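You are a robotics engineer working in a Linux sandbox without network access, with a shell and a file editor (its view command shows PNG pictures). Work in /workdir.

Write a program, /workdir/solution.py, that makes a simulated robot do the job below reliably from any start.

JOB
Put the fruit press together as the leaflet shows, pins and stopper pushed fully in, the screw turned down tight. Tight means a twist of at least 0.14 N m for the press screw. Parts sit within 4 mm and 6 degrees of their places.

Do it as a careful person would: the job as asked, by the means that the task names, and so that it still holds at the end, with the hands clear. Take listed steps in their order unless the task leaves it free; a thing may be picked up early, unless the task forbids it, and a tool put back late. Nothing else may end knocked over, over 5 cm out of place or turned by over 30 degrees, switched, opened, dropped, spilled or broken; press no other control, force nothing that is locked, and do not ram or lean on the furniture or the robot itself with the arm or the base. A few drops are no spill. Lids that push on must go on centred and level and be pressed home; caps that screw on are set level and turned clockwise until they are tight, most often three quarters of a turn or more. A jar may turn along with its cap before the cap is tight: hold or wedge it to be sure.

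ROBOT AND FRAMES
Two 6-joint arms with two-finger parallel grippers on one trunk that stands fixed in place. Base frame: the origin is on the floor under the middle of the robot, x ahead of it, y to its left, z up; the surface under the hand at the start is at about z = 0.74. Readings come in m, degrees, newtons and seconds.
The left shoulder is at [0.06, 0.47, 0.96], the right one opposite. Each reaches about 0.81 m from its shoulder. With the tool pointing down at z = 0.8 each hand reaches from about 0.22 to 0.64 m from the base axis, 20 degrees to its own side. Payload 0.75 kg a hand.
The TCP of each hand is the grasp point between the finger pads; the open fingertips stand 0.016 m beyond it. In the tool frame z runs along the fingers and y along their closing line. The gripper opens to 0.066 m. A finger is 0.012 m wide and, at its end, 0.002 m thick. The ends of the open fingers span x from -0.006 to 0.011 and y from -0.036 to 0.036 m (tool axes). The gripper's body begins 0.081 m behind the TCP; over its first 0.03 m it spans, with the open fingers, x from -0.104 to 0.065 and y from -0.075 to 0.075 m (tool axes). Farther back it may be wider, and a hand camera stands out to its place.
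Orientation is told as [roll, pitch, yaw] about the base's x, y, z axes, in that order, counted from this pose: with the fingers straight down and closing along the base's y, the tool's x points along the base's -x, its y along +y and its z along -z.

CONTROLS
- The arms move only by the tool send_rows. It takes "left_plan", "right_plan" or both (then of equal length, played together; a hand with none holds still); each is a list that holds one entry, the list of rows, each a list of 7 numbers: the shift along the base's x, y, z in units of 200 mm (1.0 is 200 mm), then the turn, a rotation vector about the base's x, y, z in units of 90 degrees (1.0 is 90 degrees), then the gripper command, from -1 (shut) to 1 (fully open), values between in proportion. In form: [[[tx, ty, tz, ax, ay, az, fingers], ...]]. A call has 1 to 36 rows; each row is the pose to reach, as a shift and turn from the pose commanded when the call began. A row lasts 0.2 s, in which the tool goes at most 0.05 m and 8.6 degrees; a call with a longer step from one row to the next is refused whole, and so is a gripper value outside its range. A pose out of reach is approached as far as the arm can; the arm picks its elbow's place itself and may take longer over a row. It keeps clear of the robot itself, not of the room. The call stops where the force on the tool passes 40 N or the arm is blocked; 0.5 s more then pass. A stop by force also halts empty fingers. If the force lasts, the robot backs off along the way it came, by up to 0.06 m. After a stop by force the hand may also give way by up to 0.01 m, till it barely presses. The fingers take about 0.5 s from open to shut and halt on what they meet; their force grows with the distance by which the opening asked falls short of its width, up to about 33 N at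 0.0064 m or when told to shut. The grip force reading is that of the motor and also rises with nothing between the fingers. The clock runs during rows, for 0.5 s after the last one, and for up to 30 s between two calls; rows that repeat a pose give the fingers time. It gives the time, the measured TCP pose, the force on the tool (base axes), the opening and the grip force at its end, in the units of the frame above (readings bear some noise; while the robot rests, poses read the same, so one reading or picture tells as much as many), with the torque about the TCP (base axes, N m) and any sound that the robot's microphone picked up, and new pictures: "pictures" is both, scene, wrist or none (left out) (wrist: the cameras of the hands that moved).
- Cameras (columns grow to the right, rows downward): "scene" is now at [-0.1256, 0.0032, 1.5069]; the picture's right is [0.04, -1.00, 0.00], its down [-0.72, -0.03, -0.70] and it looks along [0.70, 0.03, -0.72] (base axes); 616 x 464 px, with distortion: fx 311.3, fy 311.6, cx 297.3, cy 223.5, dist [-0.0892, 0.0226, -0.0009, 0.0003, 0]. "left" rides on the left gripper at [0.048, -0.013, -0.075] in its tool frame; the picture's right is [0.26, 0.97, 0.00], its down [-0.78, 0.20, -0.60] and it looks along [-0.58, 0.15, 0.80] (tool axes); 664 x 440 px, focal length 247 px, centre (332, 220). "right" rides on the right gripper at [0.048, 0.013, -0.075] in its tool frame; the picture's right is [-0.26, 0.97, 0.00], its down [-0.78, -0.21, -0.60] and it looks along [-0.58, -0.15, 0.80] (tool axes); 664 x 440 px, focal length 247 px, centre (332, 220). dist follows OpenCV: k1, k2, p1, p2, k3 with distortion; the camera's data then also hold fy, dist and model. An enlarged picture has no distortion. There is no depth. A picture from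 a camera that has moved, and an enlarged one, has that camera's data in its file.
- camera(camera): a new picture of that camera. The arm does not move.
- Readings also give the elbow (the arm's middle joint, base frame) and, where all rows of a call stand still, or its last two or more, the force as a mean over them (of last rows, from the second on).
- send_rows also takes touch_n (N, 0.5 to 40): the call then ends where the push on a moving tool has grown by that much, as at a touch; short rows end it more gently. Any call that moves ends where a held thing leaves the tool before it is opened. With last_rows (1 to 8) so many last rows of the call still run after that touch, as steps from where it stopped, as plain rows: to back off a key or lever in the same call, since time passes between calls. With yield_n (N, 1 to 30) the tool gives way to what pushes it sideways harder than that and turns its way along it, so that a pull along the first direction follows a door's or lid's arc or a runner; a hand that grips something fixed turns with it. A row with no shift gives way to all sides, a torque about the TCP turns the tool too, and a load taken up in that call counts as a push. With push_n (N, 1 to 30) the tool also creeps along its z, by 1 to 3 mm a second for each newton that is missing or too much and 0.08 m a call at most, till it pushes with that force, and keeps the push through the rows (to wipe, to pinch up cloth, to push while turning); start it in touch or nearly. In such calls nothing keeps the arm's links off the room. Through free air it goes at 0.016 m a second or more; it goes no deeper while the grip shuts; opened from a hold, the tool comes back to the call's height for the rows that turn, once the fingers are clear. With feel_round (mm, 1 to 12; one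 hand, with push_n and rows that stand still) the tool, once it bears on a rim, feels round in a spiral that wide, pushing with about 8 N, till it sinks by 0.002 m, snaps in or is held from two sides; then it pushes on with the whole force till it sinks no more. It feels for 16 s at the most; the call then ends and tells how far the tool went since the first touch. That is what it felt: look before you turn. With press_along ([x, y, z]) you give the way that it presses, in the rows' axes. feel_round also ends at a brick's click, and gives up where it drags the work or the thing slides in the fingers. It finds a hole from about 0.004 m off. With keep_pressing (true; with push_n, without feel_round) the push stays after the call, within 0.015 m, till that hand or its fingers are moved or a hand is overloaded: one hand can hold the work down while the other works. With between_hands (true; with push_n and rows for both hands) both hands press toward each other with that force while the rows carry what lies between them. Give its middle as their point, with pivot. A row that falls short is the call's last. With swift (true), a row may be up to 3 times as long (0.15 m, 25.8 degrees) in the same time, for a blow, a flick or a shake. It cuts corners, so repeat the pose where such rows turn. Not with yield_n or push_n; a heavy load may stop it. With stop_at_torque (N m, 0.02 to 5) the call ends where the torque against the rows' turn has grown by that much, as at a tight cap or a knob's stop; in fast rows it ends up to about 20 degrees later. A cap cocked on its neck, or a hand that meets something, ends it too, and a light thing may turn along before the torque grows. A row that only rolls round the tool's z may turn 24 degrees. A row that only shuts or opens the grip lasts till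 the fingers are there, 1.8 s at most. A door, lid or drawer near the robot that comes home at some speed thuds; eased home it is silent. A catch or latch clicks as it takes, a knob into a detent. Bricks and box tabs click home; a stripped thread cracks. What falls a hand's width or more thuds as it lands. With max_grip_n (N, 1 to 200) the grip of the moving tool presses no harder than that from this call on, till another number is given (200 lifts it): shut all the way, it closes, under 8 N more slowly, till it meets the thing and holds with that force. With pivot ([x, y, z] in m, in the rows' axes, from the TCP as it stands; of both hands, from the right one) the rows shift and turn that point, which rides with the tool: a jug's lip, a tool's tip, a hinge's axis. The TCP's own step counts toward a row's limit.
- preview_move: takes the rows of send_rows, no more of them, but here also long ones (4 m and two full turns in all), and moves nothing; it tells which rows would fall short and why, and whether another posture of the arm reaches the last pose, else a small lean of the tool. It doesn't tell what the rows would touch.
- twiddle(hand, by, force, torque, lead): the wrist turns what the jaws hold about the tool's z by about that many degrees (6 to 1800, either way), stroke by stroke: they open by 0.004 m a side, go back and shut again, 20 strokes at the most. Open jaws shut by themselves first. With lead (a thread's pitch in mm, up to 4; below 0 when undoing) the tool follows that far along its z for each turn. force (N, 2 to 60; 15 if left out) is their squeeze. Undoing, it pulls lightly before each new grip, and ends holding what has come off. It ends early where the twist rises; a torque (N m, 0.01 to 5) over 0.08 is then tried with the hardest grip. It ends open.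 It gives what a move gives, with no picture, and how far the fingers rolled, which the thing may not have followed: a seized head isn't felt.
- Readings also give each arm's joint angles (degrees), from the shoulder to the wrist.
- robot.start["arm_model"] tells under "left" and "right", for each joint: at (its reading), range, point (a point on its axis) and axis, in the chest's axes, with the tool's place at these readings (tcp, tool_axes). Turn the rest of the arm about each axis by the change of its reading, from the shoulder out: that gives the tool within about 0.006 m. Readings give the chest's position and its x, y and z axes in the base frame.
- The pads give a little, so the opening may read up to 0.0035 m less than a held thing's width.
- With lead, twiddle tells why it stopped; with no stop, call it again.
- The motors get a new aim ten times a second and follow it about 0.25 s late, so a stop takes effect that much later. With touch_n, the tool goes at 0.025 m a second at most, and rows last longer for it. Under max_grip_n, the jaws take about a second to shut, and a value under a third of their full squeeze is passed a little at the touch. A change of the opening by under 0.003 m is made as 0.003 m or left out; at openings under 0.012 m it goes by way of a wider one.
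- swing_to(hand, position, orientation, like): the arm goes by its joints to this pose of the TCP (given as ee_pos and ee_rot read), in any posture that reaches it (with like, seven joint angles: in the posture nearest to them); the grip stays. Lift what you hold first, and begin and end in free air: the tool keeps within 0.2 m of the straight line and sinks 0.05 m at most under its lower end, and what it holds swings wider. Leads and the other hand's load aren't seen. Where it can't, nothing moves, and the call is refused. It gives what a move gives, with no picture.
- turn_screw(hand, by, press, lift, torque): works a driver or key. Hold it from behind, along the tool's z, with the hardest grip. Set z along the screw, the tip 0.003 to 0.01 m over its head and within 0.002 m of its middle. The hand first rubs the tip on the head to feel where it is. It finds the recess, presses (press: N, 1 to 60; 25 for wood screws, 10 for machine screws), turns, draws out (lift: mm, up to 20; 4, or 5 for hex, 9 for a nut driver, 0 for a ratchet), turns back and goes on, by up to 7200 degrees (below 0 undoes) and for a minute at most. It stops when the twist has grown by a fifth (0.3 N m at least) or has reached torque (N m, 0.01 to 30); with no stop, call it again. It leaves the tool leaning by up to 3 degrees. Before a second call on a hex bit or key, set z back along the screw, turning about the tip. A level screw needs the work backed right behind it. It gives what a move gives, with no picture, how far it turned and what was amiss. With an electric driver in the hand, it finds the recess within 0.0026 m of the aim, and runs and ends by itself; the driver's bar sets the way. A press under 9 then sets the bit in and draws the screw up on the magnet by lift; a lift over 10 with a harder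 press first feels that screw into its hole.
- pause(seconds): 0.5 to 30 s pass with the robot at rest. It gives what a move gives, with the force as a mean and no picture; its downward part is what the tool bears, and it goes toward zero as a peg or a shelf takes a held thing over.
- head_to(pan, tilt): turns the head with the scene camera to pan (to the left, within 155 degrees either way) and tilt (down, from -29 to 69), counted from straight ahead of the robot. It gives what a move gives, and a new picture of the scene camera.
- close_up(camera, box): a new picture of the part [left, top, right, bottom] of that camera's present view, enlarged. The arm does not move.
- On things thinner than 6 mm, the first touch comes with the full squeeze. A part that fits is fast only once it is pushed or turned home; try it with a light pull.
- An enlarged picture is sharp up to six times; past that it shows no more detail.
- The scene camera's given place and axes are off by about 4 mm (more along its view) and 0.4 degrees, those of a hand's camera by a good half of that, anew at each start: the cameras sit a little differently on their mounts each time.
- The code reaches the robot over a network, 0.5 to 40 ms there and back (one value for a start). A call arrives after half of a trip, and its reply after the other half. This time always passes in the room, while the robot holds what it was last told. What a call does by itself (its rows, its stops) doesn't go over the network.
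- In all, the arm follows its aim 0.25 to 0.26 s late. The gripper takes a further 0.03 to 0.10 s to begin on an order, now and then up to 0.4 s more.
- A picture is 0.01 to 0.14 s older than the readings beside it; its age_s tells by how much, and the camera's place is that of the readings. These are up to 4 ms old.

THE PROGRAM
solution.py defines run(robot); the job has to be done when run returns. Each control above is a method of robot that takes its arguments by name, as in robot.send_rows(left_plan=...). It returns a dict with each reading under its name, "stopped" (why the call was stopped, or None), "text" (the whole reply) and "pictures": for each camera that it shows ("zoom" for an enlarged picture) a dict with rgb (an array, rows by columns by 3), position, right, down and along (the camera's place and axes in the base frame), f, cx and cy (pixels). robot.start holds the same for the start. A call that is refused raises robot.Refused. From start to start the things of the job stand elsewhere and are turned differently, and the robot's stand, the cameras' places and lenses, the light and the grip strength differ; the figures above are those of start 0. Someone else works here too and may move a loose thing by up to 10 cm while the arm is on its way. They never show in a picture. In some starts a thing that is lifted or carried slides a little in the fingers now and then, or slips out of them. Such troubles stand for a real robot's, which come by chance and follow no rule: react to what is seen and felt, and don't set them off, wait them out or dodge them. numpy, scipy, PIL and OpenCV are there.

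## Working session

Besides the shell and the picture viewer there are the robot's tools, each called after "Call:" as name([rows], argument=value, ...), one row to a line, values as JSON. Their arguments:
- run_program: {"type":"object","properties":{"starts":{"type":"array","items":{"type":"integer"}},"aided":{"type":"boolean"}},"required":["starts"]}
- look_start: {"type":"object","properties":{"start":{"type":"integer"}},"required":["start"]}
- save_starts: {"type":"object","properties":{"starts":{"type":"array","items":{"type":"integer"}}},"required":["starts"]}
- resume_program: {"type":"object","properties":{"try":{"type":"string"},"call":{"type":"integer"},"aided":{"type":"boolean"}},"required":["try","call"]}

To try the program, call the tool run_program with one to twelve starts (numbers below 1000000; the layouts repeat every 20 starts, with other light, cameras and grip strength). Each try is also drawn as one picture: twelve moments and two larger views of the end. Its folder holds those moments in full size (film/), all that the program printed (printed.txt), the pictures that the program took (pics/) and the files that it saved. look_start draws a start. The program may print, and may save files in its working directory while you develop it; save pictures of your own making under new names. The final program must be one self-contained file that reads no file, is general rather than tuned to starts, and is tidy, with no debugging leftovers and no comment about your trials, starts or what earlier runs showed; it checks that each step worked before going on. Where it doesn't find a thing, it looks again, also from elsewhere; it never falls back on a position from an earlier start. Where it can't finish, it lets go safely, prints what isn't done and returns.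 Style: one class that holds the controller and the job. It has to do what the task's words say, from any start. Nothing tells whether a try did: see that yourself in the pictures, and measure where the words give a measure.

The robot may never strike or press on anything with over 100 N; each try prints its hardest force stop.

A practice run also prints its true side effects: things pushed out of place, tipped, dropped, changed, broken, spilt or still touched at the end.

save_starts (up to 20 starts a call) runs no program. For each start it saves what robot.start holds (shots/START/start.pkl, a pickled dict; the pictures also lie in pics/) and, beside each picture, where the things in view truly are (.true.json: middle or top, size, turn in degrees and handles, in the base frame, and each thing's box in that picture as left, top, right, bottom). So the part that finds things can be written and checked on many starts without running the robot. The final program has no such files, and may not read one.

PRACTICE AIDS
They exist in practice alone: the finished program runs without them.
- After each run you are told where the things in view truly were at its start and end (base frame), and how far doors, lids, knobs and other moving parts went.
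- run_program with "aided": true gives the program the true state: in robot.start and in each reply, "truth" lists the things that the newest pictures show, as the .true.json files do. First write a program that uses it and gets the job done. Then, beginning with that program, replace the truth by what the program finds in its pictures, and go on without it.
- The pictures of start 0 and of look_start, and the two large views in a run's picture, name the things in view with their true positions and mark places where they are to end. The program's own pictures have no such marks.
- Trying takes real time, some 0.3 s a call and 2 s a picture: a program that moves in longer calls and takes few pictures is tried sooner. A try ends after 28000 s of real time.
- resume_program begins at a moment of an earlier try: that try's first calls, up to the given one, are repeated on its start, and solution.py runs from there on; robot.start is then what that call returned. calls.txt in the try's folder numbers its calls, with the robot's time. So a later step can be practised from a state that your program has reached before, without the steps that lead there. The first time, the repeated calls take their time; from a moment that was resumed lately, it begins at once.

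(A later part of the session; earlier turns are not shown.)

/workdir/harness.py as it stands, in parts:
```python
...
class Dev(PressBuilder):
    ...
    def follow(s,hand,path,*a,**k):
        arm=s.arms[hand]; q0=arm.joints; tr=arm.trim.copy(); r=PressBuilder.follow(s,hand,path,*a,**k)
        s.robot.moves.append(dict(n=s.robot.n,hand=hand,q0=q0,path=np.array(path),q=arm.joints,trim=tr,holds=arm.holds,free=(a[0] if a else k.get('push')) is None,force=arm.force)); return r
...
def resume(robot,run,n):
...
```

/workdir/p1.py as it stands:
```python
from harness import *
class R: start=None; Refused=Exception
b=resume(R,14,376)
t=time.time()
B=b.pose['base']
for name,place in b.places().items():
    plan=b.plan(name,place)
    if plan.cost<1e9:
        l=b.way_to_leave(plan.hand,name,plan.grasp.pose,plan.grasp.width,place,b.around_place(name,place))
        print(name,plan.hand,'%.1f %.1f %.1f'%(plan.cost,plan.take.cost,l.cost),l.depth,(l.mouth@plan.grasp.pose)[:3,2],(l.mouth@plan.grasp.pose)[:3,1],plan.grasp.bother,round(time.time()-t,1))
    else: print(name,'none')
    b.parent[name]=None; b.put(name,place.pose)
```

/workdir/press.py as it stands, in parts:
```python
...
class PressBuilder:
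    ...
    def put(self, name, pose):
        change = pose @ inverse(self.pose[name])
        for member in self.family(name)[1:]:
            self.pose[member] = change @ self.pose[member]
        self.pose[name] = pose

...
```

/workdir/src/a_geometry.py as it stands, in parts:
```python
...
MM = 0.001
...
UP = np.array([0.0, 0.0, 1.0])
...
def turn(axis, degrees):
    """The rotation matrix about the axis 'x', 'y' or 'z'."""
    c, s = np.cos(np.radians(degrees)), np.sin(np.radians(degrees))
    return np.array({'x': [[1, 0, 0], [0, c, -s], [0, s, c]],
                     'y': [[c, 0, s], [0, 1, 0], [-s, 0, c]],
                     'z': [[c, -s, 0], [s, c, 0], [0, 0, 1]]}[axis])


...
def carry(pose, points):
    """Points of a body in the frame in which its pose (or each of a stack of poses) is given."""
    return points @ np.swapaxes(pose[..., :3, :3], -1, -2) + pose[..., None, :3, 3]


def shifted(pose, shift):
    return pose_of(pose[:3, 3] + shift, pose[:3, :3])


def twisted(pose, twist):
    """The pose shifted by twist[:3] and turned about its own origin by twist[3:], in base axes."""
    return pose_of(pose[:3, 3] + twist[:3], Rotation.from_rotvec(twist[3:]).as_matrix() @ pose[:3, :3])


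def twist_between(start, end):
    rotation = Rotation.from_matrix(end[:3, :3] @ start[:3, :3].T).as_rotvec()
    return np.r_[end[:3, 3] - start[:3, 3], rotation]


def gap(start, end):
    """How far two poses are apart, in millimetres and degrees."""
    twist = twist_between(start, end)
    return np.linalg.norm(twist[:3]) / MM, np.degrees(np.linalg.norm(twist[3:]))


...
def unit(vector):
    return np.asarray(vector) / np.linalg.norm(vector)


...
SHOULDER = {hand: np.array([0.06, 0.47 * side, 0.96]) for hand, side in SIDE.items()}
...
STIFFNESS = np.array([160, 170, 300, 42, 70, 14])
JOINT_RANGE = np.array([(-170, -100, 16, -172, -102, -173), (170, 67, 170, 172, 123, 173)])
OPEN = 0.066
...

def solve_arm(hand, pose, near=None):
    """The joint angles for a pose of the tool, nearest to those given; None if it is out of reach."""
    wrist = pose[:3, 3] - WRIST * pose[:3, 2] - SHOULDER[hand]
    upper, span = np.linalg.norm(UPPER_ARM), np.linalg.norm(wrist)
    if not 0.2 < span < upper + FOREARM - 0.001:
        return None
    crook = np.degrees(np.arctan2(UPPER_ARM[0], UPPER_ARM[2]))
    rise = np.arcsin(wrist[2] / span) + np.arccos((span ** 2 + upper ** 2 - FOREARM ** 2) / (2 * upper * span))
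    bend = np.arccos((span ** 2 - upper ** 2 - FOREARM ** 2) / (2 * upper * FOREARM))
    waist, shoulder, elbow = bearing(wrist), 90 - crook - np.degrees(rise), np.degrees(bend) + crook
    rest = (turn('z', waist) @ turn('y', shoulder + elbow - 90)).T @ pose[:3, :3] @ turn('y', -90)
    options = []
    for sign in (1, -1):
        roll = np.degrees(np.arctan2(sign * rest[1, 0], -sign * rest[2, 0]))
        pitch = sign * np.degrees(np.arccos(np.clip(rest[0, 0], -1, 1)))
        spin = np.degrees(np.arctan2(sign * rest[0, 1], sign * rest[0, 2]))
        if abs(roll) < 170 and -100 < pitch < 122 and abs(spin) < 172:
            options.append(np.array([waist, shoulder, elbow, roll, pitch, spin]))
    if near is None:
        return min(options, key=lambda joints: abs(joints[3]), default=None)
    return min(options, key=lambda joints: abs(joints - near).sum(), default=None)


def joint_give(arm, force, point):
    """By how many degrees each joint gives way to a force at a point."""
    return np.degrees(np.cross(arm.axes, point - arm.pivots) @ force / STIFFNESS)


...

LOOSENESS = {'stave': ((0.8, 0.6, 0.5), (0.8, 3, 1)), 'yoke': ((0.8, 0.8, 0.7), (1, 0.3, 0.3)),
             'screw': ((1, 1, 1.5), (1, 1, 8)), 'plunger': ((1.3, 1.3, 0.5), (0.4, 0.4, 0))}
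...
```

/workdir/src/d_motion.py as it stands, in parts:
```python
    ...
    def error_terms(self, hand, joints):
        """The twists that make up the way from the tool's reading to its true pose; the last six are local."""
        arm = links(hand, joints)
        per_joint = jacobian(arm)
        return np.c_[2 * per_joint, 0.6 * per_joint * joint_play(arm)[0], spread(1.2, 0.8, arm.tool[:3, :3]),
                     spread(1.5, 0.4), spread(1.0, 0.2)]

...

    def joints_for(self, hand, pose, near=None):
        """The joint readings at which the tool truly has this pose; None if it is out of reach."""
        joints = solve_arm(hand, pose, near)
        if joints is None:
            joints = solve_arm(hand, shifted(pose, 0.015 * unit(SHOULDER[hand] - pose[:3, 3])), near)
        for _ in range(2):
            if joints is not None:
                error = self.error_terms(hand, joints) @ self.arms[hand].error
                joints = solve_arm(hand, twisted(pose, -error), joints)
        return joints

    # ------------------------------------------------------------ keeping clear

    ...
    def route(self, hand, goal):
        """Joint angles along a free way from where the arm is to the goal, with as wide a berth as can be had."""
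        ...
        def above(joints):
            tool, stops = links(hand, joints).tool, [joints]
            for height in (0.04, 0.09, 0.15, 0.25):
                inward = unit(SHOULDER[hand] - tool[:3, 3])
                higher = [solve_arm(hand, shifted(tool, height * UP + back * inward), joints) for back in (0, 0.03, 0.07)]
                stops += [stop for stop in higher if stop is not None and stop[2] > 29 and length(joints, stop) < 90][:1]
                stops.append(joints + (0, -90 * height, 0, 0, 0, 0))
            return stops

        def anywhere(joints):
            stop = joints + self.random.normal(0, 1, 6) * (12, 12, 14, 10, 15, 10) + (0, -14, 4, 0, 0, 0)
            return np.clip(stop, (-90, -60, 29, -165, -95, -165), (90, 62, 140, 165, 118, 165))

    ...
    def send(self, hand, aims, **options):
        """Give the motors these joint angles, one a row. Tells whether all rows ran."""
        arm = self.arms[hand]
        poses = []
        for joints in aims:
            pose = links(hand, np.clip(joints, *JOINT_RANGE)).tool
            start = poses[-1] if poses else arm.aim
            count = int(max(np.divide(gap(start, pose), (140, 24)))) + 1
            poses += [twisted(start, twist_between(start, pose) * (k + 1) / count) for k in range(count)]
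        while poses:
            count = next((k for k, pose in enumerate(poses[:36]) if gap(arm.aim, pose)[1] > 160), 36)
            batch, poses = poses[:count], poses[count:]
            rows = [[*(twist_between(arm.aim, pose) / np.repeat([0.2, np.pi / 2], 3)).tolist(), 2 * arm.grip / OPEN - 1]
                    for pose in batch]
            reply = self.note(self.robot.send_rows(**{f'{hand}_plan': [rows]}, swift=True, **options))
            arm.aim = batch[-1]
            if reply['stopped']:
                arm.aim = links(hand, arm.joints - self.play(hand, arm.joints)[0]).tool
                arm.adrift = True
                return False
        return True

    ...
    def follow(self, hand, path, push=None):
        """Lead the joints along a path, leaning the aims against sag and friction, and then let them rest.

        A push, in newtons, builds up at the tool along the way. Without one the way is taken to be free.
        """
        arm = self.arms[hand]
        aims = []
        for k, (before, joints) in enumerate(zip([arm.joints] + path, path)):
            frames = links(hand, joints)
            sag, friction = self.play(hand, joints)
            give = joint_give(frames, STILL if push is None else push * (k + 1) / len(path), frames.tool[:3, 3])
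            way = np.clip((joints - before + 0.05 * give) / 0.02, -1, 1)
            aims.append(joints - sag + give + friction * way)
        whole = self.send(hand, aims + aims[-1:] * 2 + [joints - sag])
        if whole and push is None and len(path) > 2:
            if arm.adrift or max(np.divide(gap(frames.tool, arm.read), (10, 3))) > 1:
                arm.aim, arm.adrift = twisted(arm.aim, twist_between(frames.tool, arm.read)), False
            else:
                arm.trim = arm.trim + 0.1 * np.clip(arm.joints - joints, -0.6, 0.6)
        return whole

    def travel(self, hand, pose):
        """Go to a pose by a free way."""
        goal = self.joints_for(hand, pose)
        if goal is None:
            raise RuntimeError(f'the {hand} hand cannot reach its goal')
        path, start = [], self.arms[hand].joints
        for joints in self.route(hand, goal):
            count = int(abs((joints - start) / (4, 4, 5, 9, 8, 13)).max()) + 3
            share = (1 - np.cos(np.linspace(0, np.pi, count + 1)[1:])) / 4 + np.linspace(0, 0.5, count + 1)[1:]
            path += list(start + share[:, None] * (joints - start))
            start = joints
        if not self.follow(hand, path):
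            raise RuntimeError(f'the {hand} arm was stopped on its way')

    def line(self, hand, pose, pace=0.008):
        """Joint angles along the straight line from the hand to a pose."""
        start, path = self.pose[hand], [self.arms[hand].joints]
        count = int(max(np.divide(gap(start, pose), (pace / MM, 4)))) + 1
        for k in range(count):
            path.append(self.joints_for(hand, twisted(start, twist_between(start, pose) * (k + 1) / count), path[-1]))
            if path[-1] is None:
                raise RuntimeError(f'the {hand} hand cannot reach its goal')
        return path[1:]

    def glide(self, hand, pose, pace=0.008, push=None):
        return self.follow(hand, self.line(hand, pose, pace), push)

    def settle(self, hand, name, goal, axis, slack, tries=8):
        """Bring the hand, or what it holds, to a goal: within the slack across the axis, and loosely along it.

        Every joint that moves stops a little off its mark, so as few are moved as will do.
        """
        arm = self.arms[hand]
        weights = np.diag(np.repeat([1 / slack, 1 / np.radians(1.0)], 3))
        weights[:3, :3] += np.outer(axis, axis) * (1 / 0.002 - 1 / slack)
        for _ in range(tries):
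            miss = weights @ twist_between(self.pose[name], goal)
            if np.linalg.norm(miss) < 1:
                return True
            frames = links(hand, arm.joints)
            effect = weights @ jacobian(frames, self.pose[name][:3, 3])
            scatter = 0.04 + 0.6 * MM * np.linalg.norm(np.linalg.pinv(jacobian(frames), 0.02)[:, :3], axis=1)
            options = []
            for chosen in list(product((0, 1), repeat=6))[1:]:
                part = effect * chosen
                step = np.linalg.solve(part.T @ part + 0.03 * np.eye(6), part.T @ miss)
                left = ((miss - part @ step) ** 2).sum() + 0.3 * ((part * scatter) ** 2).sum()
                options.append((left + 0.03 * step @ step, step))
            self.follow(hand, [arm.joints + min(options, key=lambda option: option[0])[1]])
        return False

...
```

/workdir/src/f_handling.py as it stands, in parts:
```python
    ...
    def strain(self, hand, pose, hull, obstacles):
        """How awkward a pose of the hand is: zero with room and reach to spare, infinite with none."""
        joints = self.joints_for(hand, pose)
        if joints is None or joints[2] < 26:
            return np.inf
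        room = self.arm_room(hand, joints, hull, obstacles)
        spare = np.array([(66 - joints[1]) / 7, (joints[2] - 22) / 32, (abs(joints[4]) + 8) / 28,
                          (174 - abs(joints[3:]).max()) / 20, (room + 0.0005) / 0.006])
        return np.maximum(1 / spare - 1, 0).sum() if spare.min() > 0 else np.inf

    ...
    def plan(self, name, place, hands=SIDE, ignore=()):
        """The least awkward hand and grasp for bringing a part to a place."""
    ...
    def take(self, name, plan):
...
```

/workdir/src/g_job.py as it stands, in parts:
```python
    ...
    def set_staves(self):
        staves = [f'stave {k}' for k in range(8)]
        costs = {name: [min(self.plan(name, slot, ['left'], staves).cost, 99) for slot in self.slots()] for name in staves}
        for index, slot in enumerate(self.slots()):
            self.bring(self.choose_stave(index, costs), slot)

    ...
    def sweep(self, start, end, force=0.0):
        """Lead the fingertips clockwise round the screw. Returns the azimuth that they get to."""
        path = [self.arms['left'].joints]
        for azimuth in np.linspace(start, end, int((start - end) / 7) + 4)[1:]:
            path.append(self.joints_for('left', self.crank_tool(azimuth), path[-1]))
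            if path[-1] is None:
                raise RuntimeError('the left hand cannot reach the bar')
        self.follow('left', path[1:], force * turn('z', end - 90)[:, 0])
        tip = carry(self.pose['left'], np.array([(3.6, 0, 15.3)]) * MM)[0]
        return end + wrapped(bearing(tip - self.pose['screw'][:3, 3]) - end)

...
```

```bash
cd /workdir
python - <<'EOF'
p='src/a_geometry.py'; s=open(p).read()
a=s.index("    options = []\n    for sign in (1, -1):\n        roll"); b=s.index("def joint_give")
s=s[:a]+'''    roll, pitch, spin = np.degrees([np.arctan2(rest[1, 0], -rest[2, 0]), np.arccos(np.clip(rest[0, 0], -1, 1)),
                                    np.arctan2(rest[0, 1], rest[0, 2])])
    joints = np.array([waist, shoulder, elbow, roll, pitch, spin])
    return joints if (np.clip(joints, *JOINT_RANGE) == joints).all() else None


'''+s[b:]
s=s.replace('''def solve_arm(hand, pose, near=None):
    """The joint angles for a pose of the tool, nearest to those given; None if it is out of reach."""''','''def solve_arm(hand, pose):
    """The joint angles for a pose of the tool, the wrist always bent the same way; None if it is out of reach."""''')
s=s.replace("np.array([(-170, -100, 16, -172, -102, -173), (170, 67, 170, 172, 123, 173)])","np.array([(-170, -100, 16, -171, 4, -172), (170, 67, 170, 171, 122, 172)])")
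s=s.replace("LOOSENESS = {","LOOSENESS = {'pin': (1.2, (3, 3, 0)), 'stopper': (1.2, (3, 3, 0)),\n             ")
open(p,'w').write(s)

p='src/d_motion.py'; s=open(p).read()
a=s.index("    def joints_for"); b=s.index("    # ------------------------------------------------------------ keeping clear")
s=s[:a]+'''    def joints_for(self, hand, pose):
        """The joint readings at which the tool truly has this pose; None if it is out of reach."""
        joints = solve_arm(hand, pose)
        if joints is None:
            joints = solve_arm(hand, shifted(pose, 0.015 * unit(SHOULDER[hand] - pose[:3, 3]) + 0.015 * UP))
        for _ in range(2):
            if joints is not None:
                joints = solve_arm(hand, twisted(pose, -self.error_terms(hand, joints) @ self.arms[hand].error))
        return joints

'''+s[b:]
s=s.replace("solve_arm(hand, shifted(tool, height * UP + back * inward), joints)","solve_arm(hand, shifted(tool, height * UP + back * inward))")
s=s.replace("if stop is not None and stop[2] > 29 and length","if stop is not None and stop[2] > 29 and stop[4] > 12 and length")
s=s.replace("(-90, -60, 29, -165, -95, -165)","(-90, -60, 29, -165, 15, -165)")
s=s.replace("""            if reply['stopped']:
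""","""            if reply['stopped'] or 'short by' in reply['text']:
""")
a=s.index("        whole = self.send(hand, aims + aims[-1:]"); b=s.index("    def settle")
s=s[:a]+'''        whole = self.send(hand, aims + aims[-1:] * 2 + [joints - sag])
        if whole and push is None and len(path) > 2:
            miss = max(np.divide(gap(frames.tool, arm.read), (10, 3)))
            if arm.adrift or miss > 1:
                arm.aim, arm.adrift = twisted(arm.aim, twist_between(frames.tool, arm.read)), False
                whole = miss < 2
            else:
                arm.trim = arm.trim + 0.1 * np.clip(arm.joints - joints, -0.6, 0.6)
        if not whole and push is None:
            raise RuntimeError(f'the {hand} arm was stopped on its way')

    def travel(self, hand, pose):
        """Go to a pose by a free way."""
        goal = self.joints_for(hand, pose)
        if goal is None:
            raise RuntimeError(f'the {hand} hand cannot reach its goal')
        path, start = [], self.arms[hand].joints
        for joints in self.route(hand, goal):
            count = int(abs((joints - start) / (4, 4, 5, 9, 8, 13)).max()) + 3
            share = (1 - np.cos(np.linspace(0, np.pi, count + 1)[1:])) / 4 + np.linspace(0, 0.5, count + 1)[1:]
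            path += list(start + share[:, None] * (joints - start))
            start = joints
        self.follow(hand, path)

    def trace(self, hand, poses, push=None):
        """Lead the tool through poses that lie close together."""
        path = [self.arms[hand].joints]
        for pose in poses:
            path.append(self.joints_for(hand, pose))
            if path[-1] is None or abs(path[-1] - path[-2]).max() > 30:
                raise RuntimeError(f'the {hand} hand cannot reach its goal')
        self.follow(hand, path[1:], push)

    def glide(self, hand, pose, pace=0.008, push=None):
        """Move the tool in a straight line, by steps of at most the pace."""
        start = self.pose[hand]
        count = int(max(np.divide(gap(start, pose), (pace / MM, 3)))) + 1
        self.trace(hand, [twisted(start, twist_between(start, pose) * (k + 1) / count) for k in range(count)], push)

'''+s[b:]
s=s.replace("""            if np.linalg.norm(miss) < 1:
                return True
""","""            if np.linalg.norm(miss) < 1:
                return True
            if max(np.divide(gap(self.pose[name], goal), (10, 5))) > 1:
                break
""")
open(p,'w').write(s)

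p='src/f_handling.py'; s=open(p).read()
s=s.replace("(abs(joints[4]) + 8) / 28","(joints[4] - 6) / 16").replace("(174 - abs(joints[3:]).max()) / 20","(168 - abs(joints[3:]).max()) / 20")
open(p,'w').write(s)

p='src/g_job.py'; s=open(p).read()
a=s.index("        path = [self.arms['left'].joints]"); b=s.index("        tip = carry(")
s=s[:a]+'''        azimuths = np.linspace(start, end, int((start - end) / 7) + 4)[1:]
        self.trace('left', map(self.crank_tool, azimuths), force * turn('z', end - 90)[:, 0])
'''+s[b:]
open(p,'w').write(s)
EOF
grep -n "solve_arm(\|joints_for(\|self.line\|= self.follow\|= self.glide" src/*.py | cut -c1-170; sh build.sh; python p1.py 2>&1 | tail -9
cat > p4.py <<'EOF'
from harness import *
class R: start=None; Refused=Exception
b=resume(R,8,41); t=time.time()
def bring(name,slot):
    p=b.plan(name,slot); print(name,p.hand,'%.1f %.1f'%(p.cost,p.take.cost),p.grasp.pose[:3,2],p.grasp.bother,b.joints_for(p.hand,b.pose[name]@p.take.tool).round(0),b.joints_for(p.hand,slot.pose@p.grasp.pose).round(0)); b.put(name,slot.pose); b.done.append(name)
b.bring=bring; b.set_staves(); print(time.time()-t)
EOF
python p4.py
```

```text
src/a_geometry.py:126:def solve_arm(hand, pose):
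src/d_motion.py:48:    def joints_for(self, hand, pose):
src/d_motion.py:50:        joints = solve_arm(hand, pose)
src/d_motion.py:52:            joints = solve_arm(hand, shifted(pose, 0.015 * unit(SHOULDER[hand] - pose[:3, 3]) + 0.015 * UP))
src/d_motion.py:55:                joints = solve_arm(hand, twisted(pose, -self.error_terms(hand, joints) @ self.arms[hand].error))
src/d_motion.py:121:                higher = [solve_arm(hand, shifted(tool, height * UP + back * inward)) for back in (0, 0.03, 0.07)]
src/d_motion.py:195:        goal = self.joints_for(hand, pose)
src/d_motion.py:210:            path.append(self.joints_for(hand, pose))
src/d_motion.py:266:                                      like=np.insert(solve_arm(hand, pose) * JOINT_SIGNS[hand], 2, 0).tolist()))
src/f_handling.py:5:        joints = self.joints_for(hand, pose)
src/f_handling.py:237:            if self.joints_for(hand, tool) is not None:
wide hoop left 0.0 0.0 0.0 -0.01 [-0.   -0.64 -0.77] [ 1. -0.  0.] 0.0 0.9
narrow hoop left 0.1 0.1 0.0 0.006 [ 0.13 -0.48 -0.87] [0.97 0.25 0.  ] 0.0 2.0
plunger left 0.0 0.0 0.0 0.103 [ 0.43 -0.75 -0.5 ] [0.87 0.5  0.  ] 0.0 3.3
cap right 2.3 1.0 1.3 0.012 [ 0.54  0.54 -0.64] [-0.7   0.71  0.  ] 0.0 5.5
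yoke right 0.0 0.0 0.0 0.05 [ 0.91  0.42 -0.  ] [-0.  0. -1.] 0.0 5.7
pin 0 right 0.5 0.0 0.0 0.024 [ 0.87 -0.   -0.5 ] [0. 1. 0.] 0.5 9.5
pin 1 none
screw right 2.8 2.5 0.0 0.036000000000000004 [ 0.54  0.77 -0.34] [ 0.82 -0.58  0.  ] 0.3 13.3
stopper right 0.0 0.0 0.0 0.024 [ 0.34  0.24 -0.91] [0.   0.97 0.26] 0.0 14.9
stave 2 left 1.0 1.0 [ 0.   -0.87 -0.5 ] 0.0 [  1.  49.  74. -64.  70. 121.] [-26.  57.  54. -66.  39.  87.]
stave 5 left 1.4 1.4 [ 0.   -0.64 -0.77] 0.0 [  3.  58.  45. -39.  76. 102.] [-37.  45.  66.  20.  31. -26.]
stave 1 left 2.7 0.6 [ 0.    0.64 -0.77] 0.0 [ -23.   59.   43.   38.   95. -114.] [-29.  60.  37. -38.  81.  91.]
stave 3 left 1.0 0.0 [ 0.   -0.64 -0.77] 0.3 [-10.  50.  61. -42.  68. -82.] [-48.  52.  53.  44.  66.  96.]
stave 7 left 6.5 0.0 [ 0.77  0.   -0.64] 1.5 [-28.  40.  83.  65.  23. -79.] [-42.  56.  48.  31.  32. -37.]
stave 6 left 7.6 0.5 [ 0.77  0.   -0.64] 1.5 [-20.  36.  90.  71.  17. -81.] [-35.  58.  42. -37.  42.  55.]
stave 0 left 0.5 0.1 [ 0.    0.64 -0.77] 0.0 [ -17.   53.   55.   40.   87. -113.] [-49.  54.  48.  26.  44. -38.]
stave 4 left 3.3 2.9 [ 0.    0.5  -0.87] 0.3 [-13.  61.  35.  32.  85.  77.] [ -40.   49.   55.  -17.   51. -142.]
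34.6753408908844
```

```bash
cd /workdir && ls && wc -l src/*.py && cat solution.py
```

```text
__pycache__
build.sh
dv.py
ex_core.py
fs.py
g3.py
g5.py
g_base.py
geo.py
harness.py
mont.py
old
p1.py
p2.py
p3.py
p4.py
pics
press.py
runs
shots
solution.py
src
start0
tmp
util.py
  490 src/a_geometry.py
  241 src/b_vision.py
   68 src/c_search.py
  268 src/d_motion.py
   57 src/e_survey.py
  266 src/f_handling.py
  155 src/g_job.py
 1545 total
import sys; sys.path.insert(0,'/workdir')
from harness import *
def run(robot):
    b=resume(robot,20,123)
    try:
      for name in ('pin 0','pin 1','screw'):
        b.bring(name,b.places()[name])
      b.tighten()
    except Exception: traceback.print_exc(limit=-2); b.mark('fail')
    finish(b); print('\n'*1500)
```

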